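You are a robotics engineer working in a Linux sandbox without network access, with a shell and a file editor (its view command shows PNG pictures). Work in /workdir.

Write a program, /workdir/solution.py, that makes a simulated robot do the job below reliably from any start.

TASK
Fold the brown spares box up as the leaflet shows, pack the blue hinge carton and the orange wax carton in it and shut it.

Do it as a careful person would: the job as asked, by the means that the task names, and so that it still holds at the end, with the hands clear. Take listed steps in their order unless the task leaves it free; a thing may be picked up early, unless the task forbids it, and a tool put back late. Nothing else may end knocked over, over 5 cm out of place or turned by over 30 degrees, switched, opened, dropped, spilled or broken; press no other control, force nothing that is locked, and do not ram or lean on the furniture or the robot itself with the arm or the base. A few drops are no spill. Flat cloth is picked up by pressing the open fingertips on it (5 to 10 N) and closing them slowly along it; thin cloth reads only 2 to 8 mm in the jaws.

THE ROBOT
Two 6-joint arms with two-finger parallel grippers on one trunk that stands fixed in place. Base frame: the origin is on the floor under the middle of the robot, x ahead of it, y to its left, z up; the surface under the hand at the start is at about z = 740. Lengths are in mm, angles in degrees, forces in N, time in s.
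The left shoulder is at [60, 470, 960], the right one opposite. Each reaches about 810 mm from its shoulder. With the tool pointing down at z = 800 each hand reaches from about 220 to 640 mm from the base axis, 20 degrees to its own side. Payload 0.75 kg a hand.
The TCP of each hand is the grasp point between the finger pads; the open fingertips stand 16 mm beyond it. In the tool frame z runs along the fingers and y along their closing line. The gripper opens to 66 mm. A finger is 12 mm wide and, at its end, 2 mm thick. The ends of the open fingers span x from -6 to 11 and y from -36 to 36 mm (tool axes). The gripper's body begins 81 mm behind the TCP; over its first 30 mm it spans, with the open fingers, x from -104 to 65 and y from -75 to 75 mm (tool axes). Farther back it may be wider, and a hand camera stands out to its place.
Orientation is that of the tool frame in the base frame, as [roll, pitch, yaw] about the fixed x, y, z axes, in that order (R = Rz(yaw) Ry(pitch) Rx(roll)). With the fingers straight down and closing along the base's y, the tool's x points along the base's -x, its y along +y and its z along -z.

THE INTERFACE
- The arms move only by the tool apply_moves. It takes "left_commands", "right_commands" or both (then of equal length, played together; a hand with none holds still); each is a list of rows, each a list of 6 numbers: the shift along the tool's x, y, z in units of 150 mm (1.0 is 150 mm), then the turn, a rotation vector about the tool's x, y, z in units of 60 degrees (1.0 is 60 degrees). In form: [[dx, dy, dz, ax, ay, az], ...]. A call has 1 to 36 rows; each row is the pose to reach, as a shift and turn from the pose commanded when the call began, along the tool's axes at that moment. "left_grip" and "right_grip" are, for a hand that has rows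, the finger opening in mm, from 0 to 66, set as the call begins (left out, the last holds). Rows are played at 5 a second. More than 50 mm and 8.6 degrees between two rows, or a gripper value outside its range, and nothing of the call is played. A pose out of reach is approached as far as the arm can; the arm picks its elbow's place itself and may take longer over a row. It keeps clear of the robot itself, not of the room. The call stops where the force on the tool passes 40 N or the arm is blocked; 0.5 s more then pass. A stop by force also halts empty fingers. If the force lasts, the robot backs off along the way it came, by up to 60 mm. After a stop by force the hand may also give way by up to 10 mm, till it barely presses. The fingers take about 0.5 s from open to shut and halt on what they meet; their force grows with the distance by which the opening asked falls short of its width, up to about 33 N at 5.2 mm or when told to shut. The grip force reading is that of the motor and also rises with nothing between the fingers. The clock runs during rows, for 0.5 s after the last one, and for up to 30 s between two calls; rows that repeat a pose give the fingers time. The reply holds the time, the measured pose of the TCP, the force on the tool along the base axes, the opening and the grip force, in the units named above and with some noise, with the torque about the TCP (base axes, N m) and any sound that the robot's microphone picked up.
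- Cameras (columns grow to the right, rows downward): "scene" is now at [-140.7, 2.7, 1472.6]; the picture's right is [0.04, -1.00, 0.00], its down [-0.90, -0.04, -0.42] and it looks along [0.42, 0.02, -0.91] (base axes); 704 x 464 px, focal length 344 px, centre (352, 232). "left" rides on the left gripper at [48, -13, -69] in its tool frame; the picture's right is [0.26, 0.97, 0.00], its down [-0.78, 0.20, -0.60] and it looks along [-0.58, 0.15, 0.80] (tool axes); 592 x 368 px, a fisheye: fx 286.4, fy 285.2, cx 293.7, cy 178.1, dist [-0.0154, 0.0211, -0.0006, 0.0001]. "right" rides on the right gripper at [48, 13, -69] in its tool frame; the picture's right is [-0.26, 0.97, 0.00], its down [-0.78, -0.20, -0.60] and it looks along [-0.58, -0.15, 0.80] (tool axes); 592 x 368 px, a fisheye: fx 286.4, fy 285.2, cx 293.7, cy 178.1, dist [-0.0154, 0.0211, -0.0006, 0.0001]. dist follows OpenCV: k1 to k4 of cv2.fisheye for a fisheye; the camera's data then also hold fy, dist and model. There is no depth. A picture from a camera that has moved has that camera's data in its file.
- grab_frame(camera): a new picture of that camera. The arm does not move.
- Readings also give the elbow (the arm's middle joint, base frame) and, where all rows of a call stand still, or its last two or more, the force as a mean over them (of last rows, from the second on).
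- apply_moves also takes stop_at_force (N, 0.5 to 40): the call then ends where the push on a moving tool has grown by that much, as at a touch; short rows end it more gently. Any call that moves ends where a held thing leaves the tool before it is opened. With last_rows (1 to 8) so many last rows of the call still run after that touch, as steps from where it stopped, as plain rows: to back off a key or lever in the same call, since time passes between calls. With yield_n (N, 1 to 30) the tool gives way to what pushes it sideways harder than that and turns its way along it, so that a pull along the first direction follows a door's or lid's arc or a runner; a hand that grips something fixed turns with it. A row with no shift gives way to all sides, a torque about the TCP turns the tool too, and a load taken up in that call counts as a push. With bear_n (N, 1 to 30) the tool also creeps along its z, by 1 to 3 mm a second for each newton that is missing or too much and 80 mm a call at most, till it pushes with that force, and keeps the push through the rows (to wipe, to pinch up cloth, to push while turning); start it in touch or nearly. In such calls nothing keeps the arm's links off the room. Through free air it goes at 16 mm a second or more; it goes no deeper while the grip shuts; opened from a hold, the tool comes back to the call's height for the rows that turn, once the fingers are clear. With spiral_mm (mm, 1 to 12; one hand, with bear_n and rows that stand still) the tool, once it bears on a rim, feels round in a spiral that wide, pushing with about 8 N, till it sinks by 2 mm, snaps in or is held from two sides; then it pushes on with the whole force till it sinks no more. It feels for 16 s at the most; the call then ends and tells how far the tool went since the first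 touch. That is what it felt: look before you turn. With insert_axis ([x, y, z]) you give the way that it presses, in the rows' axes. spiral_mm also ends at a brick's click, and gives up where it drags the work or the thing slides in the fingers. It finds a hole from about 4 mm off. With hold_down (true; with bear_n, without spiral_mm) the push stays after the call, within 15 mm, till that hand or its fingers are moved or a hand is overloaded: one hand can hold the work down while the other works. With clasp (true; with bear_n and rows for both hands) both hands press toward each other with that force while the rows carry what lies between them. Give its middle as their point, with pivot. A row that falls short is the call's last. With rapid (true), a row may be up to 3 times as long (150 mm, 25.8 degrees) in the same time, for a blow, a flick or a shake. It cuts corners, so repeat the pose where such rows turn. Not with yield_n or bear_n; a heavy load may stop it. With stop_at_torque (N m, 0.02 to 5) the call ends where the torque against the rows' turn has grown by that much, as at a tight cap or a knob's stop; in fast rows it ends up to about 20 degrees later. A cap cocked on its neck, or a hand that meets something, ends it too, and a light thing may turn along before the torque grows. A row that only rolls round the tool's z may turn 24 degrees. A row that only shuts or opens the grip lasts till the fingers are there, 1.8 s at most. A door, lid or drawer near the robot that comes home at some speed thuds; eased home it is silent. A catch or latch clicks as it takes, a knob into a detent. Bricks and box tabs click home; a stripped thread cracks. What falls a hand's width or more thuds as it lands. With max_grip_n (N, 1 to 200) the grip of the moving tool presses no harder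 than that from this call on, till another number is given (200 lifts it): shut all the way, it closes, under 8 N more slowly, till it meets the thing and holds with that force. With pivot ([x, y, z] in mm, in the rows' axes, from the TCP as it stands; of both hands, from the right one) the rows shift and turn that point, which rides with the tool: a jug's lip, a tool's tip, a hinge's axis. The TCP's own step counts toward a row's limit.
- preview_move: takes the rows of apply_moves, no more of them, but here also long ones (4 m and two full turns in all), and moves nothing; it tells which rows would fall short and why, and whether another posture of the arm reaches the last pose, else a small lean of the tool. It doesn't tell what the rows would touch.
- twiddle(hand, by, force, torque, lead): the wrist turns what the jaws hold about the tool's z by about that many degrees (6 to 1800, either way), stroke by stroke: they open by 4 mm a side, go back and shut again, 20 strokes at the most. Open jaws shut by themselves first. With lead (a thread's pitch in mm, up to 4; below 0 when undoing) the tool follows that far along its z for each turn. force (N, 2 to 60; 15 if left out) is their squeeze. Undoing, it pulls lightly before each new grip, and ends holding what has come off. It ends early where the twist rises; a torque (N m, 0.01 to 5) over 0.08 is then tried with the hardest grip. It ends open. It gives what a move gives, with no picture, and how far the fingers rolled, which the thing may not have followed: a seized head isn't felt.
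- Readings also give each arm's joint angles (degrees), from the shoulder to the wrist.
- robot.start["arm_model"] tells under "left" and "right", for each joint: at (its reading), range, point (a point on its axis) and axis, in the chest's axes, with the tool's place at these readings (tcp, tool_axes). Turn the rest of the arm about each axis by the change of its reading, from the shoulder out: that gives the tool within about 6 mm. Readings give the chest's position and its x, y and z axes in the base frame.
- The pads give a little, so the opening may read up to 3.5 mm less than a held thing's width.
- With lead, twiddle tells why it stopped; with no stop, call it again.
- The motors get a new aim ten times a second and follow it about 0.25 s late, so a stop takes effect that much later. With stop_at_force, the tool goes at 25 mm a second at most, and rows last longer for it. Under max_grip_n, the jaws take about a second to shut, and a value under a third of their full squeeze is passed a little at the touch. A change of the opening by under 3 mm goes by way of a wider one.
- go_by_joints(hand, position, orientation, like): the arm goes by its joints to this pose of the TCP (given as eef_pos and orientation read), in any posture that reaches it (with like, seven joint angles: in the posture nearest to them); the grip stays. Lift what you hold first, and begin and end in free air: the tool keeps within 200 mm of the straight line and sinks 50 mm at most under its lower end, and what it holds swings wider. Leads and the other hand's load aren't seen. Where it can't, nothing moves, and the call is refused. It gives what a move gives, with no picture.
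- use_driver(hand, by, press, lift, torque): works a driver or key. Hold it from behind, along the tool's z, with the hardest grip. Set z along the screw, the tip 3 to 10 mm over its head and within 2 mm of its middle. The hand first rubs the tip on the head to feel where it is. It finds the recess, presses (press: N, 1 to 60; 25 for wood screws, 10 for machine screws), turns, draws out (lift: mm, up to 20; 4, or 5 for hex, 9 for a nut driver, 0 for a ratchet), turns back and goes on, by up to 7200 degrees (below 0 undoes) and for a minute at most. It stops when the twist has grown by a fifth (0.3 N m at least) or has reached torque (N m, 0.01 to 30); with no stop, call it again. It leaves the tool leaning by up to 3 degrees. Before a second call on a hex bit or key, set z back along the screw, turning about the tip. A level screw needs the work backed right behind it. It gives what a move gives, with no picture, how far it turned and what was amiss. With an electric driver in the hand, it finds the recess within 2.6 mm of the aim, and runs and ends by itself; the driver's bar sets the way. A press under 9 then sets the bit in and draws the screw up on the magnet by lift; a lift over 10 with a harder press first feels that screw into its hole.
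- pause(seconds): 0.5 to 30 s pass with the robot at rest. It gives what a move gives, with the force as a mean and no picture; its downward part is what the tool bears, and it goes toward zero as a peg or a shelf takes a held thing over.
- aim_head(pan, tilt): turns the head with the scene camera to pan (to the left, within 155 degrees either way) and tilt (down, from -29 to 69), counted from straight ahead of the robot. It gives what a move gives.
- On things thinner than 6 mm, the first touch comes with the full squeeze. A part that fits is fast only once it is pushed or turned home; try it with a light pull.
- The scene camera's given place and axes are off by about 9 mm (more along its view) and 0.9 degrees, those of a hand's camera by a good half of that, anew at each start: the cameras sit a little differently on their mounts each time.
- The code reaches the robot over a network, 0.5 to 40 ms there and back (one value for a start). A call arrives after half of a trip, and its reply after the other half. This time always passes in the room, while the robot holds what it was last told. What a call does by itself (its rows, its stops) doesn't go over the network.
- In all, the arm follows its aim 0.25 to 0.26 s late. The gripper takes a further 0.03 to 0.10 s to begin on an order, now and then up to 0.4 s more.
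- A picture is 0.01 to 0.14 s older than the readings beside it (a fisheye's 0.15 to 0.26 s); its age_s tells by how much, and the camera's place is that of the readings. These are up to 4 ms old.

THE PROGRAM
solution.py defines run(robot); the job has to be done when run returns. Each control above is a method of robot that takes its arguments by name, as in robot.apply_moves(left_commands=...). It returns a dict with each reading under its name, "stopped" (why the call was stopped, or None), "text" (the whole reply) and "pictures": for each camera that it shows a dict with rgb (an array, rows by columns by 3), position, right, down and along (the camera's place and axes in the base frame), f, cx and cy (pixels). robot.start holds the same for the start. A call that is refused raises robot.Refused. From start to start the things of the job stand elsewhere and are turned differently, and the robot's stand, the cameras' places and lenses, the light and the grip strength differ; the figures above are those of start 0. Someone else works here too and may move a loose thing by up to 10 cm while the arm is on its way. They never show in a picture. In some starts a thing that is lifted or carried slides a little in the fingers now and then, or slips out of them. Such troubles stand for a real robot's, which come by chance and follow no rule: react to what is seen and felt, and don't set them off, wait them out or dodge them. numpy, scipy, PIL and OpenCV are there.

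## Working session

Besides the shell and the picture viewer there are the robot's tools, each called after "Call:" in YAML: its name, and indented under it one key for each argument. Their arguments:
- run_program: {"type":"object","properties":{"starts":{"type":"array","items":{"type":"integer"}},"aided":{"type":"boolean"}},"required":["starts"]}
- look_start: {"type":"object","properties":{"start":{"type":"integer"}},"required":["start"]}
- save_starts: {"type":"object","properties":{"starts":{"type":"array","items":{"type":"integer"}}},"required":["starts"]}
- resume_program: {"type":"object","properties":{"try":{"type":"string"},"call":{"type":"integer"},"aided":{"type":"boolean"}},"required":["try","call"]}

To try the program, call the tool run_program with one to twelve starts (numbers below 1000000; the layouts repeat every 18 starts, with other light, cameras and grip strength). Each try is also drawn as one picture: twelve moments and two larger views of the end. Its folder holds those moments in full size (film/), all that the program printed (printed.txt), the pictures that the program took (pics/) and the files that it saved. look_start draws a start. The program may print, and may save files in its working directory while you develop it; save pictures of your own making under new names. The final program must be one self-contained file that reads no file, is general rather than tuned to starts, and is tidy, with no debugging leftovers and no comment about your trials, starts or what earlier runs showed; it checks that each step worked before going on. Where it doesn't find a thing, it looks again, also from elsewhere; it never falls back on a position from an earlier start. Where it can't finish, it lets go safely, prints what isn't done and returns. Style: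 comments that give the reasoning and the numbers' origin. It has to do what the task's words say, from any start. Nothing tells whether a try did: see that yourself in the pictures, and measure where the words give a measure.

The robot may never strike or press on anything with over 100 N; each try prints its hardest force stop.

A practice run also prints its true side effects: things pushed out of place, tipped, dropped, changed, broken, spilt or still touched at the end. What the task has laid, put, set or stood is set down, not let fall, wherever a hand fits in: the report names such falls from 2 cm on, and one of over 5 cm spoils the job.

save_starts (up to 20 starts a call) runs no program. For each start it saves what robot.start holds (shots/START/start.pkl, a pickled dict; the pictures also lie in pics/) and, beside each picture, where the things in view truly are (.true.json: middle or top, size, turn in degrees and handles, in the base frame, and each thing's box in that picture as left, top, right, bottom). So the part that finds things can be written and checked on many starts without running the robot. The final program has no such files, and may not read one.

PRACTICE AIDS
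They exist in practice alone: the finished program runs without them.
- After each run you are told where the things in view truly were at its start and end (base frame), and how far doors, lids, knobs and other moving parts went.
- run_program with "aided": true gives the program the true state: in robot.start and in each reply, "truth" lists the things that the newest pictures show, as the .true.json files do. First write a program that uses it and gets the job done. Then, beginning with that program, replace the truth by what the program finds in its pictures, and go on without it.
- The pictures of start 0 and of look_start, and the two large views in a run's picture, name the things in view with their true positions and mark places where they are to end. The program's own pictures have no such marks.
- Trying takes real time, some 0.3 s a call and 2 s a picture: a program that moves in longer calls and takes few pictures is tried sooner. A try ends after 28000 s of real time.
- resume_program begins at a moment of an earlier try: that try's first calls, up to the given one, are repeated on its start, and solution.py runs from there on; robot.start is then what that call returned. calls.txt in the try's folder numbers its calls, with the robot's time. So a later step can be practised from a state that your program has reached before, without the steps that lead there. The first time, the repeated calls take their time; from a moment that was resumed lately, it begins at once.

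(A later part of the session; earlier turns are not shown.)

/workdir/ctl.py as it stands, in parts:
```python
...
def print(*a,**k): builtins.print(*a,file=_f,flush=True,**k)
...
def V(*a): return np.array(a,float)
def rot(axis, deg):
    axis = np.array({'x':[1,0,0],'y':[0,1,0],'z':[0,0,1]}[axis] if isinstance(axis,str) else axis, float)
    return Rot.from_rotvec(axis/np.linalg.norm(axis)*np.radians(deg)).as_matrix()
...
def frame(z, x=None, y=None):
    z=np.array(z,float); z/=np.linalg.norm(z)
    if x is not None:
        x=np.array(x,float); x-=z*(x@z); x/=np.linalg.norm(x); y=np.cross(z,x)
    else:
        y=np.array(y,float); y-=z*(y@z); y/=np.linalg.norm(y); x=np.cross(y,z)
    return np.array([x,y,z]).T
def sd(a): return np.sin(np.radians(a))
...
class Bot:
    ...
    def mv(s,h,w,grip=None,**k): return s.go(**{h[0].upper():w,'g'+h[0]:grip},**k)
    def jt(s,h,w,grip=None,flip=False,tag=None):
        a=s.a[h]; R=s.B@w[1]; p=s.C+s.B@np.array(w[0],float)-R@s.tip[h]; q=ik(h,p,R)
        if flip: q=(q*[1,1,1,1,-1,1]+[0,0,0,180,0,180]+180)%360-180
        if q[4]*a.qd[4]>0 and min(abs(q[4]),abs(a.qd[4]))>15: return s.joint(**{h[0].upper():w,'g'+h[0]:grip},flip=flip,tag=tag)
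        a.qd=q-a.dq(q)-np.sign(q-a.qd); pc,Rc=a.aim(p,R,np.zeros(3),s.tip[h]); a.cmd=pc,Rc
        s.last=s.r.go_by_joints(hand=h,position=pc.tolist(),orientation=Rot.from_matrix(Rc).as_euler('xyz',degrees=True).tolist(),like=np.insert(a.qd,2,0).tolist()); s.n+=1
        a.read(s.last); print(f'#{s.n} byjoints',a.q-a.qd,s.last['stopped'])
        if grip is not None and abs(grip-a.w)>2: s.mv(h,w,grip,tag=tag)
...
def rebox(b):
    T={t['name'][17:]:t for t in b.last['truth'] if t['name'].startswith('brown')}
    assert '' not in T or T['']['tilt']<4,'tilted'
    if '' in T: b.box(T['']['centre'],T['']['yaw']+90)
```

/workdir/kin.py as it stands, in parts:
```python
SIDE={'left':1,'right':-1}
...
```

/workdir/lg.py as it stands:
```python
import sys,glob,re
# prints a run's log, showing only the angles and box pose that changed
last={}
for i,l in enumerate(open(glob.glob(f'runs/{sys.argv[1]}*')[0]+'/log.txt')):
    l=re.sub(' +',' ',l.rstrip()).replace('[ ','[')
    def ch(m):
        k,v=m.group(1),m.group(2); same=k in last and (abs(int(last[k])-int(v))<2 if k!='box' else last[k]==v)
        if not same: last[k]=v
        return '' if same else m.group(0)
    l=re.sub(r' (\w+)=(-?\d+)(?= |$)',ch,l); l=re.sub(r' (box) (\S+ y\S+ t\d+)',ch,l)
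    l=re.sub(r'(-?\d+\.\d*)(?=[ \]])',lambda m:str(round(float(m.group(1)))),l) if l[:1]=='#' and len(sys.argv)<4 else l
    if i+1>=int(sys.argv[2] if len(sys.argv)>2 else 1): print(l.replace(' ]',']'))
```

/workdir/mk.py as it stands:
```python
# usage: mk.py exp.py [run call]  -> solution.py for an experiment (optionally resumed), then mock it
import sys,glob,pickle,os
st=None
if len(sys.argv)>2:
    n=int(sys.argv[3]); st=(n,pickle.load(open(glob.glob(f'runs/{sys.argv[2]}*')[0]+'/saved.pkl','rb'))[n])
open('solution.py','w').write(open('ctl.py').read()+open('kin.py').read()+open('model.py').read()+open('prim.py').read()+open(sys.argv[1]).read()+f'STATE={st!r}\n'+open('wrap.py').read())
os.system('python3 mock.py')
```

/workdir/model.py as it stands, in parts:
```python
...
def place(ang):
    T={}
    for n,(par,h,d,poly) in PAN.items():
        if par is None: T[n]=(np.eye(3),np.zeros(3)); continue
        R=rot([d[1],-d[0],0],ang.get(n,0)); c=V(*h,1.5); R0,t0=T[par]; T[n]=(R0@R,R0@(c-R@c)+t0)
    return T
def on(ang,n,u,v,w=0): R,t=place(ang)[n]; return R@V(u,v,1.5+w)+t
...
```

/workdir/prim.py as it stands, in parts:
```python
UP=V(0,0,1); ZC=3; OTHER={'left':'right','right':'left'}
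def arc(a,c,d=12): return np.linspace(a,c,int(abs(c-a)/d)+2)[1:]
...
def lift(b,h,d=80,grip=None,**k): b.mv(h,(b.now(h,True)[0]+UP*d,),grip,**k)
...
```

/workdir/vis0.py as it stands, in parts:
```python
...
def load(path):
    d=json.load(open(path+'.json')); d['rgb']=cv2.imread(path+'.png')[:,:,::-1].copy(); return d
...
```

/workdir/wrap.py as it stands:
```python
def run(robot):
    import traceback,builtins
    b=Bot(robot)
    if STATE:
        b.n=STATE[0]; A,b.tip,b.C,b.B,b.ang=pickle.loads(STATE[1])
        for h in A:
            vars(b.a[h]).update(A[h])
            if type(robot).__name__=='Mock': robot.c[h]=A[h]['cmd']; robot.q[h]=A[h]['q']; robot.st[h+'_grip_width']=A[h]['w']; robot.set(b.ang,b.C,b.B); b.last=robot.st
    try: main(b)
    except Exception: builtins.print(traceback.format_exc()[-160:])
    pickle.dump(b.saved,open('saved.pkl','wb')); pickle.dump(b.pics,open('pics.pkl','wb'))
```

View /workdir/runs/040_start3/film.png

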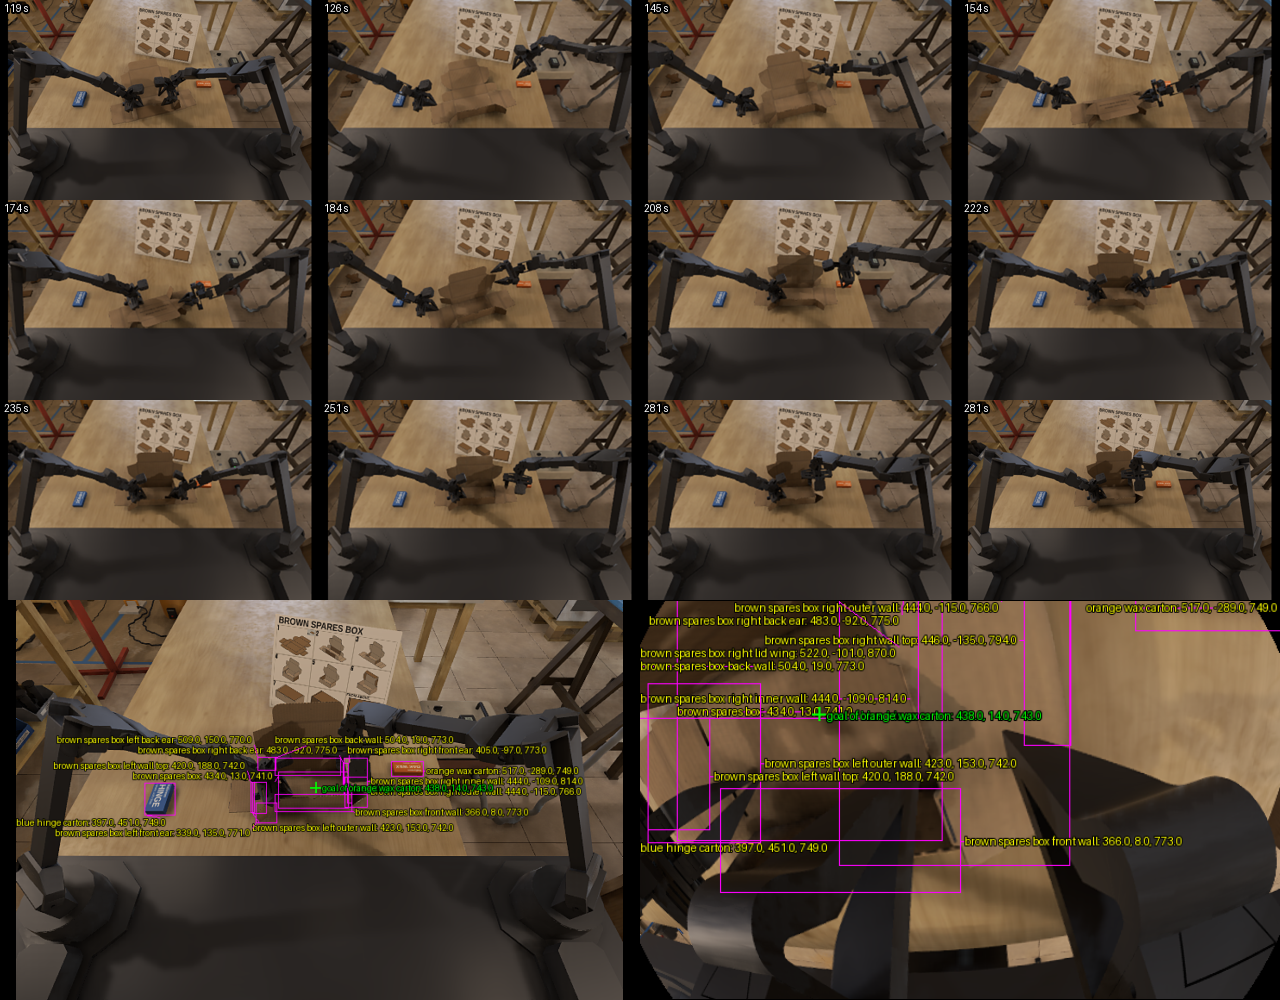

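```bash
cd /workdir; tail -12 runs/040_start3/log.txt; tail -5 runs/040_start3/calls.txt; python3 -c "
import json
T=json.load(open('shots/3/pics/000_scene.true.json'))
for t in T['things']: print(t)
" | cut -c1-260
```

```text
#134 let go R [  -7.3 -253.   124.9] e[ 0.7 -3.  -0.1] F[13  5 -3] w40.3 box 433,13,741 y4 t0 bw=85 fw=89 lbe=-31 lfe=-36 l=2 riw=12 
#135 90 R [-12.6 -97.6  94.6] e[-4.6  2.4 -1.2] F[-7 -7  2] w40.3 box 434,13,741 y4 t0 bw=83 fw=88 lbe=-31 lfe=-36 rbe=89 rfe=90 riw=31 row=89 rwt=7 
#136 b50 R [-13.  -84.7  84.8] e[-5.   2.3 -4.3] F[-10 -10   3] w40.1 box 434,13,741 y4 t0 bw=83 fw=88 lbe=-31 lfe=-36 rbe=90 rfe=90 riw=48 row=90 rwt=16 
#137 b70 R [-12.9 -80.5  76.2] e[-4.9 -0.3 -4.3] F[-7 -8  7] w40.3 box 434,13,741 y4 t0 bw=83 fw=88 lbe=-31 lfe=-36 rbe=90 rfe=90 riw=52 row=90 rwt=30 
#138 b90 R [-12.9 -78.6  62.3] e[-4.9 -2.  -7.9] F[-10  -8   6] w40.3 box 434,13,741 y4 t0 bw=83 fw=88 lbe=-31 lfe=-36 rbe=90 rfe=90 riw=52 row=90 rwt=57 
#139 b110 R [-11.8 -80.4  51.8] e[-3.8 -3.8 -7.5] F[2 2 7] w40.8 box 434,13,741 y4 t0 bw=83 fw=88 lbe=-31 lfe=-36 rbe=90 rfe=90 riw=63 row=90 rwt=66 
#140 b130 R [-10.9 -87.8  42.1] e[-2.9 -7.5 -7. ] F[0 4 7] w40.8 box 434,13,741 y4 t0 bw=84 fw=88 lbe=-31 lfe=-36 rbe=90 rfe=90 riw=82 row=90 rwt=70 
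#141 w24 R [-12.  -99.6  28.3] e[-4.  -1.6 -5.7] F[-10  -8   4] w24.0 box 434,13,741 y4 t0 bw=84 fw=88 lbe=-31 lfe=-36 rbe=89 rfe=90 riw=95 row=88 rwt=65 
#142 w12 R [ -11.4 -105.1   22.2] e[-3.4 -0.1 -3.8] F[-9 -7  4] w12.5 box 434,13,741 y4 t0 bw=84 fw=88 lbe=-31 lfe=-36 rbe=90 rfe=90 riw=109 row=90 rwt=67 
#143 w0 R [ -11.2 -106.3   22.2] e[-3.2 -1.3 -3.8] F[-3 -3  5] w8.2 box 434,13,741 y5 t0 bw=84 fw=88 lbe=-31 lfe=-36 rbe=90 rfe=90 riw=112 row=90 rwt=68 
#144 open R [ -11.4 -105.7   22.2] e[-3.4 -0.7 -3.8] F[-5 -3  4] w30.2 box 434,13,741 y5 t0 bw=84 fw=88 lbe=-31 lfe=-36 rbe=89 rfe=90 riw=104 row=89 rwt=62 
#145  R [  -9.3 -103.3   97.2] e[-1.3  1.7  1.2] F[ 2  2 -8] w30.0 box 434,13,741 y5 t0 bw=84 fw=88 lbe=-31 lfe=-36 rbe=82 rfe=85 riw=60 row=50 rwt=36 
141 276.7 s apply_moves
142 277.9 s apply_moves
143 278.9 s apply_moves
144 279.8 s apply_moves
145 280.9 s apply_moves
{'name': 'brown spares box', 'centre': [304.0, 30.0, 741.0], 'size': [216.0, 133.0, 3.0], 'yaw': -93.0, 'tilt': 0, 'foot_top_z': [740.0, 743.0], 'box': [318, 206, 418, 271]}
{'name': 'blue hinge carton', 'centre': [433.0, 365.0, 749.0], 'size': [100.0, 52.0, 19.0], 'yaw': 136.0, 'tilt': 0, 'foot_top_z': [740.0, 759.0], 'box': [227, 158, 272, 192]}
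{'name': 'brown spares box inside', 'top': [308.0, 30.0, 743.0], 'size': [172.0, 106.0], 'yaw': -93.0}
{'name': 'orange wax carton', 'centre': [458.0, -264.0, 749.0], 'size': [90.0, 45.0, 18.0], 'yaw': 51.0, 'tilt': 0, 'foot_top_z': [740.0, 758.0], 'box': [473, 183, 514, 218]}
{'name': 'brown spares box left wall top', 'centre': [314.0, 205.0, 741.0], 'moves': 'turns', 'axis': [1.0, -0.06, 0.0], 'pivot': [314.0, 201.0, 741.0], 'now': 0.0, 'shut_open': [90.0, 0.0], 'box': [290, 202, 308, 245]}
{'name': 'brown spares box left outer wall', 'centre': [312.0, 170.0, 741.0], 'moves': 'turns', 'axis': [1.0, -0.06, 0.0], 'pivot': [310.0, 138.0, 741.0], 'now': 0.0, 'shut_open': [90.0, 0.0], 'box': [292, 201, 332, 252]}
{'name': 'brown spares box left back ear', 'centre': [408.0, 159.0, 741.0], 'handles': [[406.0, 184.0, 741.0]], 'moves': 'turns', 'axis': [1.0, -0.06, 0.0], 'pivot': [409.0, 129.0, 741.0], 'now': 0.0, 'shut_open': [90.0, 0.0], 'box': [311, 186, 339, 205]}
{'name': 'brown spares box left inner wall', 'centre': [316.0, 239.0, 741.0], 'handles': [[318.0, 262.0, 741.0]], 'moves': 'turns', 'axis': [1.0, -0.06, 0.0], 'pivot': [314.0, 208.0, 741.0], 'now': 0.0, 'shut_open': [90.0, 0.0], 'box': [266, 198, 305, 245]}
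{'name': 'brown spares box right outer wall', 'centre': [296.0, -110.0, 741.0], 'moves': 'turns', 'axis': [-1.0, 0.06, 0.0], 'pivot': [297.0, -78.0, 741.0], 'now': 0.0, 'shut_open': [90.0, 0.0], 'box': [411, 222, 444, 277]}
{'name': 'brown spares box right back ear', 'centre': [392.0, -110.0, 741.0], 'handles': [[387.0, -135.0, 741.0]], 'moves': 'turns', 'axis': [-1.0, 0.06, 0.0], 'pivot': [396.0, -80.0, 741.0], 'now': 0.0, 'shut_open': [90.0, 0.0], 'box': [417, 202, 444, 226]}
{'name': 'brown spares box right wall top', 'centre': [294.0, -144.0, 741.0], 'moves': 'turns', 'axis': [-1.0, 0.06, 0.0], 'pivot': [294.0, -141.0, 741.0], 'now': 0.0, 'shut_open': [90.0, 0.0], 'box': [440, 228, 447, 276]}
{'name': 'brown spares box right inner wall', 'centre': [292.0, -179.0, 741.0], 'handles': [[290.0, -202.0, 741.0]], 'moves': 'turns', 'axis': [-1.0, 0.06, 0.0], 'pivot': [293.0, -148.0, 741.0], 'now': 0.0, 'shut_open': [90.0, 0.0], 'box': [442, 229, 473, 280]
{'name': 'brown spares box right front ear', 'centre': [199.0, -99.0, 741.0], 'handles': [[202.0, -124.0, 741.0]], 'moves': 'turns', 'axis': [-1.0, 0.06, 0.0], 'pivot': [199.0, -69.0, 741.0], 'now': -0.0, 'shut_open': [90.0, 0.0], 'box': [409, 272, 436, 278]}
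{'name': 'brown spares box left front ear', 'centre': [215.0, 170.0, 741.0], 'handles': [[221.0, 195.0, 741.0]], 'moves': 'turns', 'axis': [1.0, -0.06, 0.0], 'pivot': [211.0, 141.0, 741.0], 'now': -0.0, 'shut_open': [90.0, 0.0], 'box': [291, 248, 319, 260]}
{'name': 'brown spares box left lid wing', 'centre': [507.0, 139.0, 741.0], 'handles': [[522.0, 160.0, 741.0]], 'moves': 'turns', 'axis': [1.0, -0.06, 0.0], 'pivot': [502.0, 116.0, 741.0], 'now': 0.0, 'shut_open': [90.0, 0.0], 'box': [328, 153, 352, 187]}
{'name': 'brown spares box back wall', 'centre': [402.0, 24.0, 741.0], 'moves': 'turns', 'axis': [-0.06, -1.0, 0.0], 'pivot': [370.0, 26.0, 741.0], 'now': -0.0, 'shut_open': [90.0, 0.0], 'box': [334, 187, 420, 222]}
```

```bash
cd /workdir; cat > e7.py <<'E'
def main(b):
    h='right'; s=-1; u=-8; R=lambda el:rot('x',s*(el-90))@rot('y',-7)@frame(-UP,x=V(1,0,0)); P=lambda v,z:V(u,s*v,z)
    for G,F in ((5,14),(10,24)):
        b.mv(h,[(P(105,26),)]*3,16,tag='open'); b.mv(h,(P(105,42),),tag='up')
        b.mv(h,None,0,max_grip_n=G,tag='clamp')
        b.mv(h,(P(105,38),None,-UP*F/2),step=2,tag='down'); b.mv(h,(P(105,30),None,-UP*F),step=2,tag='down'); b.mv(h,None,tag='hold',grip=0,max_grip_n=200)
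    b.mv(h,[(P(105,26),)]*3,30,tag='open'); lift(b,h,70)
E
python3 mk.py e7.py 040 143
```

```text
#144 open | r[46, 44, 77, -1, 54, -132] | l.rail-lfe 4 | r.f+-rfe -1@17
#145 up | r[46, 42, 77, -1, 56, -133] | l.rail-lfe 4 | r.f+-rfe -1@14
#146 clamp | r[46, 42, 77, -1, 56, -133] | l.rail-lfe 4 | r.f+-row -1@16 | r.f+-rwt -1@23 | r.f--rwt -1@23 | r.f--riw -1@18
#147 down | r[46, 43, 77, -1, 55, -132] | l.rail-lfe 4 | r.f+-row -1@16 | r.f+-rwt -1@30 | r.f--rwt -1@30 | r.f--riw -1@18
#148 down | r[46, 43, 77, -1, 54, -132] | l.rail-lfe 4 | r.f+-rfe -1@25 | r.f+-row -1@32 | r.f--riw -1@36
#149 hold | r[46, 43, 77, -1, 54, -132] | l.rail-lfe 4 | r.f+-rfe -1@25 | r.f+-row -1@32 | r.f--riw -1@36
#150 open | r[46, 44, 77, -1, 54, -132] | l.rail-lfe 4 | r.f+-rfe -1@17
#151 up | r[46, 42, 77, -1, 56, -133] | l.rail-lfe 4 | r.f+-rfe -1@14
#152 clamp | r[46, 42, 77, -1, 56, -133] | l.rail-lfe 4 | r.f+-row -1@16 | r.f+-rwt -1@23 | r.f--rwt -1@23 | r.f--riw -1@18
#153 down | r[46, 43, 77, -1, 55, -132] | l.rail-lfe 4 | r.f+-row -1@16 | r.f+-rwt -1@30 | r.f--rwt -1@30 | r.f--riw -1@18
#154 down | r[46, 43, 77, -1, 54, -132] | l.rail-lfe 4 | r.f+-rfe -1@25 | r.f+-row -1@32 | r.f--riw -1@36
#155 hold | r[46, 43, 77, -1, 54, -132] | l.rail-lfe 4 | r.f+-rfe -1@25 | r.f+-row -1@32 | r.f--riw -1@36
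#156 open | r[46, 44, 77, -1, 54, -132] | l.rail-lfe 4
#157  | r[46, 37, 75, -1, 63, -133] | l.rail-lfe 4
mock ok 14 calls 0 pics 13 s
```

Call:
resume_program:
  try: "040_start3"
  call: 143
  aided: true

```text
start 3: the program ran to its end; ended at 295 s after 14 calls; force stops 0; side effects: spares box is still touched; picture: runs/041_start3/film.png
truly, at the start (base frame, mm): brown spares box middle [304.0, 30.0, 741.0], turned -93.0 degrees; blue hinge carton middle [433.0, 365.0, 749.0], turned 136.0 degrees; brown spares box inside top [308.0, 30.0, 743.0], turned -93.0 degrees; orange wax carton middle [458.0, -264.0, 749.0], turned 51.0 degrees; brown spares box left wall top middle [314.0, 205.0, 741.0], turned to 0.0 degrees (shut 90.0, open 0.0); brown spares box left outer wall middle [312.0, 170.0, 741.0], turned to 0.0 degrees (shut 90.0, open 0.0); brown spares box left back ear middle [408.0, 159.0, 741.0], turned to 0.0 degrees (shut 90.0, open 0.0); brown spares box left inner wall middle [316.0, 239.0, 741.0], turned to 0.0 degrees (shut 90.0, open 0.0); brown spares box right outer wall middle [296.0, -110.0, 741.0], turned to 0.0 degrees (shut 90.0, open 0.0); brown spares box right back ear middle [392.0, -110.0, 741.0], turned to 0.0 degrees (shut 90.0, open 0.0); brown spares box right wall top middle [294.0, -144.0, 741.0], turned to 0.0 degrees (shut 90.0, open 0.0); brown spares box right inner wall middle [292.0, -179.0, 741.0], turned to 0.0 degrees (shut 90.0, open 0.0); brown spares box right front ear middle [199.0, -99.0, 741.0], turned to -0.0 degrees (shut 90.0, open 0.0); brown spares box left front ear middle [215.0, 170.0, 741.0], turned to -0.0 degrees (shut 90.0, open 0.0); brown spares box left lid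 wing middle [507.0, 139.0, 741.0], turned to 0.0 degrees (shut 90.0, open 0.0); brown spares box back wall middle [402.0, 24.0, 741.0], turned to -0.0 degrees (shut 90.0, open 0.0)
truly, at the end (base frame, mm): brown spares box middle [436.0, 14.0, 741.0], turned -85.0 degrees; blue hinge carton middle [397.0, 451.0, 749.0], turned -180.0 degrees; brown spares box inside top [439.0, 14.0, 743.0], turned -85.0 degrees; orange wax carton middle [517.0, -289.0, 749.0], turned 90.0 degrees; brown spares box right inner wall middle [446.0, -105.0, 809.0], turned to 70.1 degrees (shut 90.0, open 0.0); brown spares box right wall top middle [449.0, -133.0, 794.0], turned to 36.0 degrees (shut 90.0, open 0.0); brown spares box left outer wall middle [423.0, 153.0, 742.0], turned to 0.2 degrees (shut 90.0, open 0.0); brown spares box front wall middle [368.0, 7.0, 773.0], turned to 87.7 degrees (shut 90.0, open 0.0); brown spares box right outer wall middle [447.0, -114.0, 766.0], turned to 51.5 degrees (shut 90.0, open 0.0); brown spares box left front ear middle [339.0, 134.0, 771.0], turned to -36.4 degrees (shut 90.0, open 0.0); brown spares box right back ear middle [486.0, -91.0, 775.0], turned to 82.5 degrees (shut 90.0, open 0.0); brown spares box right lid wing middle [524.0, -99.0, 871.0], turned to 1.3 degrees (shut 90.0, open 0.0); brown spares box back wall middle [505.0, 20.0, 773.0], turned to 83.9 degrees (shut 90.0, open 0.0); brown spares box left wall top middle [419.0, 188.0, 742.0], turned to -0.6 degrees (shut 90.0, open 0.0); brown spares box left back ear middle [508.0, 151.0, 770.0], turned to -31.2 degrees (shut 90.0, open 0.0); brown spares box lid middle [514.0, 21.0, 869.0], turned to 1.3 degrees (shut 90.0, open 0.0)
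truly, parts that move: brown spares box left wall top turns from 90 (shut) to 0 (open) degrees: 0 at the start, -0.7 to 0 on the way, -0.6 at the end; brown spares box left outer wall turns from 90 (shut) to 0 (open) degrees: 0 at the start, 0 to 0.2 on the way, 0.2 at the end; brown spares box left back ear turns from 90 (shut) to 0 (open) degrees: 0 at the start, -31.2 to 0 on the way, -31.2 at the end; brown spares box left inner wall turns from 90 (shut) to 0 (open) degrees: 0 at the start, 0 to 0.6 on the way, 0.6 at the end; brown spares box right outer wall turns from 90 (shut) to 0 (open) degrees: 0 at the start, -0.1 to 90.4 on the way, 51.5 at the end; brown spares box right back ear turns from 90 (shut) to 0 (open) degrees: 0 at the start, -31.2 to 143.9 on the way, 82.5 at the end; brown spares box right wall top turns from 90 (shut) to 0 (open) degrees: 0 at the start, -0.7 to 70 on the way, 36 at the end; brown spares box right inner wall turns from 90 (shut) to 0 (open) degrees: 0 at the start, 0 to 120.9 on the way, 70.1 at the end
```

```bash
cd /workdir; python3 lg.py 041 1 x
```

```text
#144 open R [-11.8 -102.9 23.1] e[-3.8 2.1 -2.9] F[-8 -7 0] w16.3 box 434,13,741 y5 t0 bw=84 fw=88 lbe=-31 lfe=-36 rbe=90 rfe=90 riw=108 row=90 rwt=62
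#145 up R [-11.7 -103.3 41.2] e[-3.7 1.7 -0.8] F[8 9 -10] w14.4 riw=111 rwt=57
#146 clamp R [-10.8 -104.9 41.] e[-2.8 0.1 -1.] F[11 10 -9] w11.5 box 435,13,741 y5 t0 riw=116
#147 down R [-10.5 -105.9 36.1] e[-2.5 -0.9 -1.9] F[2 2 12] w8.2 rwt=63
#148 down R [-14.9 -106.3 19.7] e[-6.9 -1.3 -10.3] F[3 5 10] w9.4 rwt=65
#149 hold R [-15.2 -106.3 18.9] e[-7.2 -1.3 -11.1] F[6 5 12] w8.2
#150 open R [-14.9 -105.7 15.1] e[-6.9 -0.7 -10.9] F[-2 1 -3] w16.3 riw=114 rwt=61
#151 up R [-12.4 -103.1 38.2] e[-4.4 1.9 -3.8] F[2 3 -11] w16.8 riw=112 rwt=54
#152 clamp R [-10.2 -105.9 39.3] e[-2.2 -0.9 -2.7] F[8 7 -9] w8.4 box 435,14,742 y5 t0 riw=121 rwt=58
#153 down R [-9.3 -106. 35.7] e[-1.3 -1. -2.3] F[0 -1 20] w9.1 box 435,14,741 y5 t0 rwt=60
#154 down R [-11.3 -106.2 20.2] e[-3.3 -1.2 -9.8] F[3 2 20] w9.1 riw=118 rwt=62
#155 hold R [-12.2 -106.1 18.5] e[-4.2 -1.1 -11.5] F[6 5 20] w8.2
#156 open R [-17.4 -109.3 7.] e[-9.4 -4.3 -19.] F[8 9 -8] w30.2 riw=114 rwt=59
#157 R [-9.1 -103.3 95.] e[-1.1 1.7 -1.] F[4 3 -6] w30.0 box 436,14,741 y5 t0 rbe=82 rfe=85 riw=70 row=52 rwt=36
```

```bash
cd /workdir; cat > e7.py <<'E'
def roll(b,h,u=-6):
    s=SIDE[h]; c=h[0]; R=lambda el:rot('x',s*(el-90))@rot('y',-7)@frame(-UP,x=V(1,0,0)); W=26
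    top=lambda t:np.interp(t,[10,20,45,115],[0,4,22,90])
    A=lambda o,t:{c+'ow':o,c+'wt':top(t),c+'iw':t-top(t)}; P=lambda v,z:V(u,s*v,z); IN=V(0,-s,0)
    def at(o,t,F=3,r=15,off=2,el=74):
        a=A(o,t); n=place(a)[c+'iw'][0][:,2]; return (on(a,c+'iw',u,s*(178.1+r),-off),R(el),n*F)
    b.tip[h]=V(2,s*(W/2+1),16)
    b.mv(h,[(P(205,58),),(P(172,60),),(P(140,78),),at(89,25,2.5)],W,tag='90',ang=A(89,25)); t0=25
    for t1 in (50,75,100):
        b.mv(h,[at(90,t,F=6) for t in arc(t0,t1)],tag=f'b{t1}',ang=A(90,t1)); t0=t1
    b.tip[h]=V(2,-s*W/2,16)
    for z,el,t in ((46,78,130),(37,86,150),(30,90,160)): b.mv(h,(P(109.5,z),R(el),IN*4-UP*5),step=5,tag='wipe',ang=A(90,t))
    b.tip[h]=V(2,0,16)
    b.mv(h,(P(101,22),None,IN*3-UP*5),17,step=4,tag='w17',ang=A(90,170))
    b.mv(h,(P(104.5,14),None,IN*2-UP*5),4,step=3,tag='w4',ang=A(90,180))
    b.mv(h,(P(105,16),),0,tag='w0')
    b.mv(h,None,30,tag='open'); lift(b,h,80)
def main(b):
    rebox(b); roll(b,'right')
E
python3 mk.py e7.py 040 134
```

```text
#135 90 | r[39, 31, 90, 17, 43, -149] | l.rail-lfe 4
#136 b50 | r[40, 33, 89, 16, 43, -148] | l.rail-lfe 4
#137 b75 | r[41, 34, 88, 16, 43, -147] | l.rail-lfe 4
#138 b100 | r[41, 35, 88, 17, 42, -147] | l.rail-lfe 4
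#139 wipe | r[43, 38, 84, 11, 44, -142] | l.rail-lfe 4
#140 wipe | r[45, 42, 78, 2, 52, -135] | l.rail-lfe 4 | r.f+-rfe -1@16
#141 wipe | r[47, 45, 75, -1, 55, -132] | l.rail-lfe 4 | r.f+-rfe -1@15
#142 w17 | r[46, 45, 76, -1, 54, -132] | l.rail-lfe 4 | r.f+-rfe -1@16
#143 w4 | r[46, 45, 77, -1, 53, -132] | l.rail-lfe 4 | r.f+-rfe -1@18 | r.f+-row -1@20
#144 w0 | r[46, 45, 77, -1, 53, -132] | l.rail-lfe 4 | r.f+-rfe -1@21 | r.f+-row -1@32 | r.f--riw -1@36
#145 open | r[46, 45, 77, -1, 53, -132] | l.rail-lfe 4
#146  | r[46, 38, 74, -1, 63, -134] | l.rail-lfe 4
mock ok 12 calls 0 pics 13 s
```

Call:
resume_program:
  try: "040_start3"
  call: 134
  aided: true

```text
start 3: the program ran to its end; ended at 287 s after 13 calls; force stops 0; side effects: spares box is still touched; picture: runs/042_start3/film.png
truly, at the start (base frame, mm): brown spares box middle [304.0, 30.0, 741.0], turned -93.0 degrees; blue hinge carton middle [433.0, 365.0, 749.0], turned 136.0 degrees; brown spares box inside top [308.0, 30.0, 743.0], turned -93.0 degrees; orange wax carton middle [458.0, -264.0, 749.0], turned 51.0 degrees; brown spares box left wall top middle [314.0, 205.0, 741.0], turned to 0.0 degrees (shut 90.0, open 0.0); brown spares box left outer wall middle [312.0, 170.0, 741.0], turned to 0.0 degrees (shut 90.0, open 0.0); brown spares box left back ear middle [408.0, 159.0, 741.0], turned to 0.0 degrees (shut 90.0, open 0.0); brown spares box left inner wall middle [316.0, 239.0, 741.0], turned to 0.0 degrees (shut 90.0, open 0.0); brown spares box right outer wall middle [296.0, -110.0, 741.0], turned to 0.0 degrees (shut 90.0, open 0.0); brown spares box right back ear middle [392.0, -110.0, 741.0], turned to 0.0 degrees (shut 90.0, open 0.0);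 brown spares box right wall top middle [294.0, -144.0, 741.0], turned to 0.0 degrees (shut 90.0, open 0.0); brown spares box right inner wall middle [292.0, -179.0, 741.0], turned to 0.0 degrees (shut 90.0, open 0.0); brown spares box right front ear middle [199.0, -99.0, 741.0], turned to -0.0 degrees (shut 90.0, open 0.0); brown spares box left front ear middle [215.0, 170.0, 741.0], turned to -0.0 degrees (shut 90.0, open 0.0); brown spares box left lid wing middle [507.0, 139.0, 741.0], turned to 0.0 degrees (shut 90.0, open 0.0); brown spares box back wall middle [402.0, 24.0, 741.0], turned to -0.0 degrees (shut 90.0, open 0.0)
truly, at the end (base frame, mm): brown spares box middle [438.0, 15.0, 741.0], turned -84.0 degrees; blue hinge carton middle [397.0, 451.0, 749.0], turned -180.0 degrees; brown spares box inside top [442.0, 15.0, 743.0], turned -84.0 degrees; orange wax carton middle [517.0, -289.0, 749.0], turned 90.0 degrees; brown spares box right inner wall middle [451.0, -105.0, 810.0], turned to 75.9 degrees (shut 90.0, open 0.0); brown spares box left outer wall middle [423.0, 154.0, 742.0], turned to 0.2 degrees (shut 90.0, open 0.0); brown spares box front wall middle [371.0, 8.0, 773.0], turned to 87.9 degrees (shut 90.0, open 0.0); brown spares box right wall top middle [454.0, -132.0, 794.0], turned to 27.9 degrees (shut 90.0, open 0.0); brown spares box left front ear middle [339.0, 134.0, 771.0], turned to -36.4 degrees (shut 90.0, open 0.0); brown spares box right front ear middle [412.0, -96.0, 773.0], turned to 85.6 degrees (shut 90.0, open 0.0); brown spares box right lid wing middle [529.0, -97.0, 871.0], turned to 1.3 degrees (shut 90.0, open 0.0); brown spares box right outer wall middle [452.0, -112.0, 766.0], turned to 51.4 degrees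 (shut 90.0, open 0.0); brown spares box right back ear middle [489.0, -89.0, 775.0], turned to 82.5 degrees (shut 90.0, open 0.0); brown spares box back wall middle [507.0, 22.0, 773.0], turned to 84.0 degrees (shut 90.0, open 0.0); brown spares box left wall top middle [419.0, 189.0, 742.0], turned to -0.6 degrees (shut 90.0, open 0.0); brown spares box left back ear middle [508.0, 154.0, 770.0], turned to -31.2 degrees (shut 90.0, open 0.0)
truly, parts that move: brown spares box left wall top turns from 90 (shut) to 0 (open) degrees: 0 at the start, -0.7 to 0 on the way, -0.6 at the end; brown spares box left outer wall turns from 90 (shut) to 0 (open) degrees: 0 at the start, 0 to 0.2 on the way, 0.2 at the end; brown spares box left back ear turns from 90 (shut) to 0 (open) degrees: 0 at the start, -31.2 to 0 on the way, -31.2 at the end; brown spares box left inner wall turns from 90 (shut) to 0 (open) degrees: 0 at the start, 0 to 0.6 on the way, 0.6 at the end; brown spares box right outer wall turns from 90 (shut) to 0 (open) degrees: 0 at the start, -0.1 to 90.5 on the way, 51.4 at the end; brown spares box right back ear turns from 90 (shut) to 0 (open) degrees: 0 at the start, -31.2 to 143.9 on the way, 82.5 at the end; brown spares box right wall top turns from 90 (shut) to 0 (open) degrees: 0 at the start, -0.7 to 58.1 on the way, 27.9 at the end; brown spares box right inner wall turns from 90 (shut) to 0 (open) degrees: 0 at the start, 0 to 135 on the way, 75.9 at the end
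```

```bash
cd /workdir; python3 lg.py 042 1 x
```

```text
#135 90 R [-8.1 -102.5 87.] e[-2.1 1.9 1.3] F[-9 -8 2] w26.4 box 434,13,741 y4 t0 bw=83 fw=88 lbe=-31 lfe=-36 rbe=88 rfe=89 riw=52 row=83 rwt=6
#136 b50 R [-11.3 -89.7 80.3] e[-5.3 5.4 -1.4] F[-8 -8 4] w26.4 rbe=90 riw=64 row=90 rwt=8
#137 b75 R [-11.5 -86.2 70.9] e[-5.5 2.9 -3.6] F[-10 -8 5] w26.4 riw=84 rwt=13
#138 b100 R [-9.6 -87.7 59.3] e[-3.6 -1.1 -6.3] F[-8 -6 4] w25.2 riw=116 row=87 rwt=10
#139 wipe R [-7. -110.7 42.6] e[-1. -1.2 -3.4] F[-7 -11 7] w24.5 box 434,13,741 y5 t0 riw=132 row=90
#140 wipe R [-6.7 -110.3 36.5] e[-0.7 -0.8 -0.5] F[-10 -13 7] w24.7 box 434,14,741 y5 t0 riw=135 rwt=13
#141 wipe R [-5.6 -110. 29.8] e[0.4 -0.5 -0.2] F[-2 -7 10] w25.0 box 435,14,741 y5 t0 riw=133 rwt=21
STOP stopped in row 3 (right hand): the held thing left the tool; the comma
#143 w17 L [-15.5 61.4 3.6] e[4.3 0.1 0.6] F[-4 4 15] w0.0 R [-5.5 -101.1 22.2] e[0.5 -0.1 0.2] F[-3 -4 2] w17.5 box 437,14,741 y6 t0 riw=126 rwt=42
#144 w4 R [-3.2 -105.1 21.1] e[2.8 -0.6 7.1] F[1 0 11] w7.9 box 438,15,741 y6 t0 riw=122 rwt=58
#145 w0 R [-3.1 -105. 21.7] e[2.9 -0. 5.7] F[13 12 -13] w7.9 box 438,15,742 y6 t0
#146 open R [-1.7 -101.4 30.2] e[4.3 3.6 14.2] F[10 11 -6] w30.2 box 438,15,741 y6 t0 riw=116 rwt=42
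#147 R [-2.6 -102.6 109.3] e[3.4 2.4 13.3] F[1 1 -7] w30.0 rbe=82 rfe=86 riw=76 row=51 rwt=28
```

```bash
cd /workdir; cat > e7.py <<'E'
def side(b,h,u=-6):
    s=SIDE[h]; c=h[0]; R=lambda el:rot('x',s*(el-90))@rot('y',-7)@frame(-UP,x=V(1,0,0))
    top=lambda t:np.interp(t,[10,20,45,115],[0,4,22,90])
    A=lambda o,t:{c+'ow':o,c+'wt':top(t),c+'iw':t-top(t)}; P=lambda v,z:V(u,s*v,z); IN=V(0,-s,0)
    def at(o,t,F=3,r=15,off=2,el=76):
        a=A(o,t); n=place(a)[c+'iw'][0][:,2]; return (on(a,c+'iw',u,s*(178.1+r),-off),R(el),n*F)
    W=66; b.tip[h]=V(2,-s*W/2,16); b.jt(h,(P(254,40),R(76)),W)
    b.mv(h,[(P(250,15),),(P(247,2.5),),(P(233,2.5),None,IN)],W,max_grip_n=200,tag='hook')
    b.mv(h,[(at(o,19,r=61.6)[0]+R(76)[:,2]*10,None,IN*3+UP*1.5) for o in arc(0,24)],step=12,tag='lift',ang=A(24,20))
    b.mv(h,[at(o,20,1.5,np.interp(o,[24,45,70],[52,46,40])) for o in arc(24,70)],tag='70',ang=A(70,20))
    b.mv(h,[at(75,18,1,14),at(89,22,2,14)],tag='89',ang=A(89,22)); t0=22
    for t1 in (45,70,90,110):
        b.mv(h,[(*at(90,t,r=13+t/22)[:2],IN*3.5-UP*2*sd(t)) for t in arc(t0,t1)],tag=f'a{t1}',ang=A(90,t1)); t0=t1
    b.mv(h,[at(90,70,0,18),at(70,60,0,18),at(48,55,0,20,6),(P(160,115),)],tag='let go',ang=A(51,60))
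    W=26; b.tip[h]=V(2,s*(W/2+1),16)
    b.mv(h,[(P(160,115),),at(48,55,0,17,6)],W,tag='again')
    for o,t in ((65,70),(80,85),(90,105)): b.mv(h,at(o,t,o/30,16),step=10,tag=f'b{t}',ang=A(o,t))
    b.tip[h]=V(2,-s*W/2,16)
    for z,el,t in ((46,78,130),(37,86,150),(30,90,160)): b.mv(h,(P(109.5,z),R(el),IN*3-UP*3),step=5,tag='wipe',ang=A(90,t))
    b.tip[h]=V(2,0,16)
    b.mv(h,(P(101,22),None,IN*2-UP*3),17,step=4,tag='w17',ang=A(90,170))
    b.mv(h,(P(104.5,14),None,IN*1-UP*3),4,step=3,tag='w4',ang=A(90,180))
    b.mv(h,None,30,tag='open'); lift(b,h,80)
def main(b):
    rebox(b); side(b,'right')
E
python3 mk.py e7.py 040 129
```

```text
#130 None | r[29, 26, 107, 21, 34, -163] | l.rail-lfe 4
#131 hook | r[32, 33, 105, 22, 30, -162] | l.rail-lfe 4
#132 lift | r[34, 27, 101, 17, 39, -155] | l.rail-lfe 4
#133 70 | r[42, 30, 85, 12, 50, -142] | l.rail-lfe 4
#134 89 | r[45, 35, 81, 12, 49, -139] | l.rail-lfe 4
#135 a45 | r[45, 36, 79, 11, 50, -138] | l.rail-lfe 4
#136 a70 | r[46, 38, 77, 11, 50, -137] | l.rail-lfe 4
#137 a90 | r[46, 39, 76, 11, 49, -137] | l.rail-lfe 4
#138 a110 | r[46, 40, 76, 11, 48, -137] | l.rail-lfe 4
#139 let go | r[40, 26, 90, 13, 50, -145] | l.rail-lfe 4
#140 again | r[35, 28, 99, 16, 40, -152] | l.rail-lfe 4
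#141 b70 | r[39, 30, 94, 15, 42, -148] | l.rail-lfe 4
#142 b85 | r[41, 33, 90, 14, 43, -145] | l.rail-lfe 4
#143 b105 | r[42, 35, 87, 13, 43, -143] | l.rail-lfe 4
#144 wipe | r[43, 37, 86, 11, 44, -141] | l.rail-lfe 4
#145 wipe | r[46, 42, 79, 2, 51, -133] | l.rail-lfe 4 | r.f+-rfe -1@16
#146 wipe | r[47, 44, 76, -1, 55, -131] | l.rail-lfe 4 | r.f+-rfe -1@15
#147 w17 | r[47, 44, 77, -1, 54, -131] | l.rail-lfe 4 | r.f+-rfe -1@16
#148 w4 | r[46, 45, 78, -1, 52, -131] | l.rail-lfe 4 | r.f+-rfe -1@18 | r.f+-row -1@20
#149 open | r[46, 45, 78, -1, 52, -131] | l.rail-lfe 4
#150  | r[46, 37, 75, -1, 62, -132] | l.rail-lfe 4
mock ok 21 calls 0 pics 24 s
```

Call:
resume_program:
  try: "040_start3"
  call: 129
  aided: true

```text
start 3: the program ran to its end; ended at 285 s after 21 calls; force stops 0; side effects: spares box is still touched; picture: runs/043_start3/film.png
truly, at the start (base frame, mm): brown spares box middle [304.0, 30.0, 741.0], turned -93.0 degrees; blue hinge carton middle [433.0, 365.0, 749.0], turned 136.0 degrees; brown spares box inside top [308.0, 30.0, 743.0], turned -93.0 degrees; orange wax carton middle [458.0, -264.0, 749.0], turned 51.0 degrees; brown spares box left wall top middle [314.0, 205.0, 741.0], turned to 0.0 degrees (shut 90.0, open 0.0); brown spares box left outer wall middle [312.0, 170.0, 741.0], turned to 0.0 degrees (shut 90.0, open 0.0); brown spares box left back ear middle [408.0, 159.0, 741.0], turned to 0.0 degrees (shut 90.0, open 0.0); brown spares box left inner wall middle [316.0, 239.0, 741.0], turned to 0.0 degrees (shut 90.0, open 0.0); brown spares box right outer wall middle [296.0, -110.0, 741.0], turned to 0.0 degrees (shut 90.0, open 0.0); brown spares box right back ear middle [392.0, -110.0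, 741.0], turned to 0.0 degrees (shut 90.0, open 0.0); brown spares box right wall top middle [294.0, -144.0, 741.0], turned to 0.0 degrees (shut 90.0, open 0.0); brown spares box right inner wall middle [292.0, -179.0, 741.0], turned to 0.0 degrees (shut 90.0, open 0.0); brown spares box right front ear middle [199.0, -99.0, 741.0], turned to -0.0 degrees (shut 90.0, open 0.0); brown spares box left front ear middle [215.0, 170.0, 741.0], turned to -0.0 degrees (shut 90.0, open 0.0); brown spares box left lid wing middle [507.0, 139.0, 741.0], turned to 0.0 degrees (shut 90.0, open 0.0); brown spares box back wall middle [402.0, 24.0, 741.0], turned to -0.0 degrees (shut 90.0, open 0.0)
truly, at the end (base frame, mm): brown spares box middle [433.0, 13.0, 741.0], turned -86.0 degrees; blue hinge carton middle [397.0, 451.0, 749.0], turned -180.0 degrees; brown spares box inside top [437.0, 13.0, 743.0], turned -86.0 degrees; orange wax carton middle [517.0, -289.0, 749.0], turned 90.0 degrees; brown spares box right inner wall middle [442.0, -108.0, 817.0], turned to 34.1 degrees (shut 90.0, open 0.0); brown spares box right wall top middle [443.0, -133.0, 794.0], turned to 55.7 degrees (shut 90.0, open 0.0); brown spares box left outer wall middle [423.0, 152.0, 742.0], turned to 0.1 degrees (shut 90.0, open 0.0); brown spares box front wall middle [366.0, 8.0, 773.0], turned to 88.6 degrees (shut 90.0, open 0.0); brown spares box right front ear middle [403.0, -97.0, 772.0], turned to 86.1 degrees (shut 90.0, open 0.0); brown spares box right lid wing middle [515.0, -102.0, 871.0], turned to 1.3 degrees (shut 90.0, open 0.0); brown spares box right outer wall middle [442.0, -115.0, 766.0], turned to 51.5 degrees (shut 90.0, open 0.0); brown spares box right back ear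 middle [479.0, -92.0, 774.0], turned to 84.1 degrees (shut 90.0, open 0.0); brown spares box left front ear middle [339.0, 135.0, 771.0], turned to -36.4 degrees (shut 90.0, open 0.0); brown spares box back wall middle [502.0, 18.0, 773.0], turned to 86.0 degrees (shut 90.0, open 0.0); brown spares box left wall top middle [421.0, 187.0, 742.0], turned to -0.7 degrees (shut 90.0, open 0.0); brown spares box left back ear middle [508.0, 149.0, 771.0], turned to -31.2 degrees (shut 90.0, open 0.0)
truly, parts that move: brown spares box left wall top turns from 90 (shut) to 0 (open) degrees: 0 at the start, -0.7 to 0 on the way, -0.7 at the end; brown spares box left outer wall turns from 90 (shut) to 0 (open) degrees: 0 at the start, 0 to 0.1 on the way, 0.1 at the end; brown spares box left back ear turns from 90 (shut) to 0 (open) degrees: 0 at the start, -31.2 to 0 on the way, -31.2 at the end; brown spares box left inner wall turns from 90 (shut) to 0 (open) degrees: 0 at the start, 0 to 0.6 on the way, 0.6 at the end; brown spares box right outer wall turns from 90 (shut) to 0 (open) degrees: 0 at the start, -0.1 to 90.4 on the way, 51.5 at the end; brown spares box right back ear turns from 90 (shut) to 0 (open) degrees: 0 at the start, -31.2 to 143.9 on the way, 84.1 at the end; brown spares box right wall top turns from 90 (shut) to 0 (open) degrees: 0 at the start, -0.7 to 99 on the way, 55.7 at the end; brown spares box right inner wall turns from 90 (shut) to 0 (open) degrees: 0 at the start, 0 to 66.2 on the way, 34.1 at the end
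```

```bash
cd /workdir; python3 lg.py 043 1 x
```

```text
#131 hook R [-5.8 -238.4 0.5] e[0.2 -5.4 -2.] F[-12 -10 8] w66.0 box 433,13,741 y4 t0 bw=92 fw=92 lbe=-31 lfe=-36 rbe=80 rfe=84 riw=8
#132 lift R [-4. -212. 63.3] e[0.7 3.9 2.1] F[2 -1 -10] w65.8 bw=90 riw=25 row=17 rwt=10
#133 70 R [-3.8 -134. 108.4] e[2.2 -0.3 1.2] F[-10 -9 1] w65.8 bw=85 fw=89 l=2 rbe=86 rfe=88 row=64
#134 89 R [-6.4 -105.4 85.7] e[-0.4 0.3 0.7] F[-10 -10 2] w65.8 rbe=90 rfe=90 riw=16 row=90 rwt=5
#135 a45 R [-6.2 -98. 83.1] e[-0.2 -1.4 0.2] F[-12 -14 4] w66.0 riw=26 rwt=18
#136 a70 R [-5.2 -89.5 77.8] e[0.8 -0.7 1.2] F[-9 -12 4] w66.0 rwt=44
#137 a90 R [-4.6 -82. 73.1] e[1.4 3. 3.8] F[-4 -6 6] w66.0 riw=24 rwt=58
#138 a110 R [-6.2 -78.2 63.4] e[-0.2 5.7 2.6] F[-4 -7 6] w65.5 rwt=80
#139 let go R [-7.1 -157.7 114.3] e[-1.1 2.3 -0.7] F[1 2 -8] w65.8 rbe=83 rfe=86 riw=12 row=48 rwt=39
#140 again R [-6.7 -152.5 73.7] e[-0.7 1.1 0.8] F[1 0 4] w25.7
#141 b70 R [-6.8 -121.2 77.3] e[-0.8 1.4 -0.4] F[-9 -7 2] w25.7 rbe=87 rfe=88 row=72 rwt=45
#142 b85 R [-6.9 -98.8 73.6] e[-0.9 0.3 -0.3] F[-8 -8 5] w25.7 rbe=89 riw=15 row=87 rwt=59
#143 b105 R [-5.1 -88.4 62.7] e[0.9 -2.8 -0.7] F[-8 -7 7] w25.7 rfe=90 riw=20 row=90 rwt=88
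#144 wipe R [-4.2 -110. 49.9] e[1.8 -0.5 3.9] F[-10 -12 10] w26.6 riw=28 rwt=93
#145 wipe R [-2. -110. 41.6] e[4. -0.5 4.6] F[-7 -11 9] w26.6 riw=42 rwt=98
#146 wipe R [-1.9 -110.4 33.1] e[4.1 -0.9 3.1] F[-8 -11 7] w26.6 riw=52
#147 w17 R [-1. -100.4 32.1] e[5. 0.6 10.1] F[-3 -4 20] w20.2 box 434,13,741 y4 t0 riw=62
#148 w4 R [-0.9 -100.1 32.3] e[5.1 4.4 18.3] F[0 -1 30] w19.4 riw=66 rwt=95
#149 open R [-8.7 -99.9 14.1] e[-2.7 4.6 0.1] F[0 2 7] w30.7 riw=64 rwt=97
#150 R [-5.2 -106.6 95.5] e[0.8 -2.1 1.5] F[2 2 -6] w30.5 box 433,13,741 y4 t0 rbe=84 rfe=86 riw=34 row=52 rwt=56
```

```bash
cd /workdir; cp e7.py e7_side.py; cat > e8.py <<'E'
def main(b):
    h='right'; s=-1; u=-6; R=lambda el:rot('x',s*(el-90))@rot('y',-7)@frame(-UP,x=V(1,0,0)); P=lambda v,z:V(u,s*v,z); IN=V(0,-s,0)
    b.tip[h]=V(2,0,16)
    b.mv(h,(P(95,15),),34,step=5,tag='low')
    b.mv(h,(P(101,20),None,UP*2),16,step=3,tag='w16')
    b.mv(h,(P(105,22),None,UP*2),0,step=2,tag='w0')
    b.mv(h,(P(105,22),),0,tag='w0')
    b.mv(h,[(P(105,22),)]*3,12,tag='w12')
    b.mv(h,(P(105,12),),step=3,tag='down')
    b.mv(h,None,30,tag='open'); lift(b,h,80)
E
python3 mk.py e8.py 043 146
```

```text
#147 low | r[47, 46, 74, -1, 54, -132] | l.rail-lfe 4 | r.f+-rfe -1@22
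#148 w16 | r[46, 45, 76, -1, 54, -132] | l.rail-lfe 4 | r.f+-rfe -1@38 | r.f--riw -1@17
#149 w0 | r[46, 44, 77, -1, 53, -132] | l.rail-lfe 4 | r.f+-rfe -1@21 | r.f+-row -1@32 | r.f--riw -1@27
#150 w0 | r[46, 44, 77, -1, 53, -132] | l.rail-lfe 4 | r.f+-rfe -1@21 | r.f+-row -1@32 | r.f--riw -1@27
#151 w12 | r[46, 44, 77, -1, 53, -132] | l.rail-lfe 4 | r.f+-rfe -1@28 | r.f--riw -1@27
#152 down | r[46, 46, 77, -1, 52, -132] | l.rail-lfe 4 | r.f+-rfe -1@28 | r.f--riw -1@25
#153 open | r[46, 46, 77, -1, 52, -132] | l.rail-lfe 4 | r.f--riw -1@22
#154  | r[46, 38, 74, -1, 62, -133] | l.rail-lfe 4
mock ok 8 calls 0 pics 8 s
```

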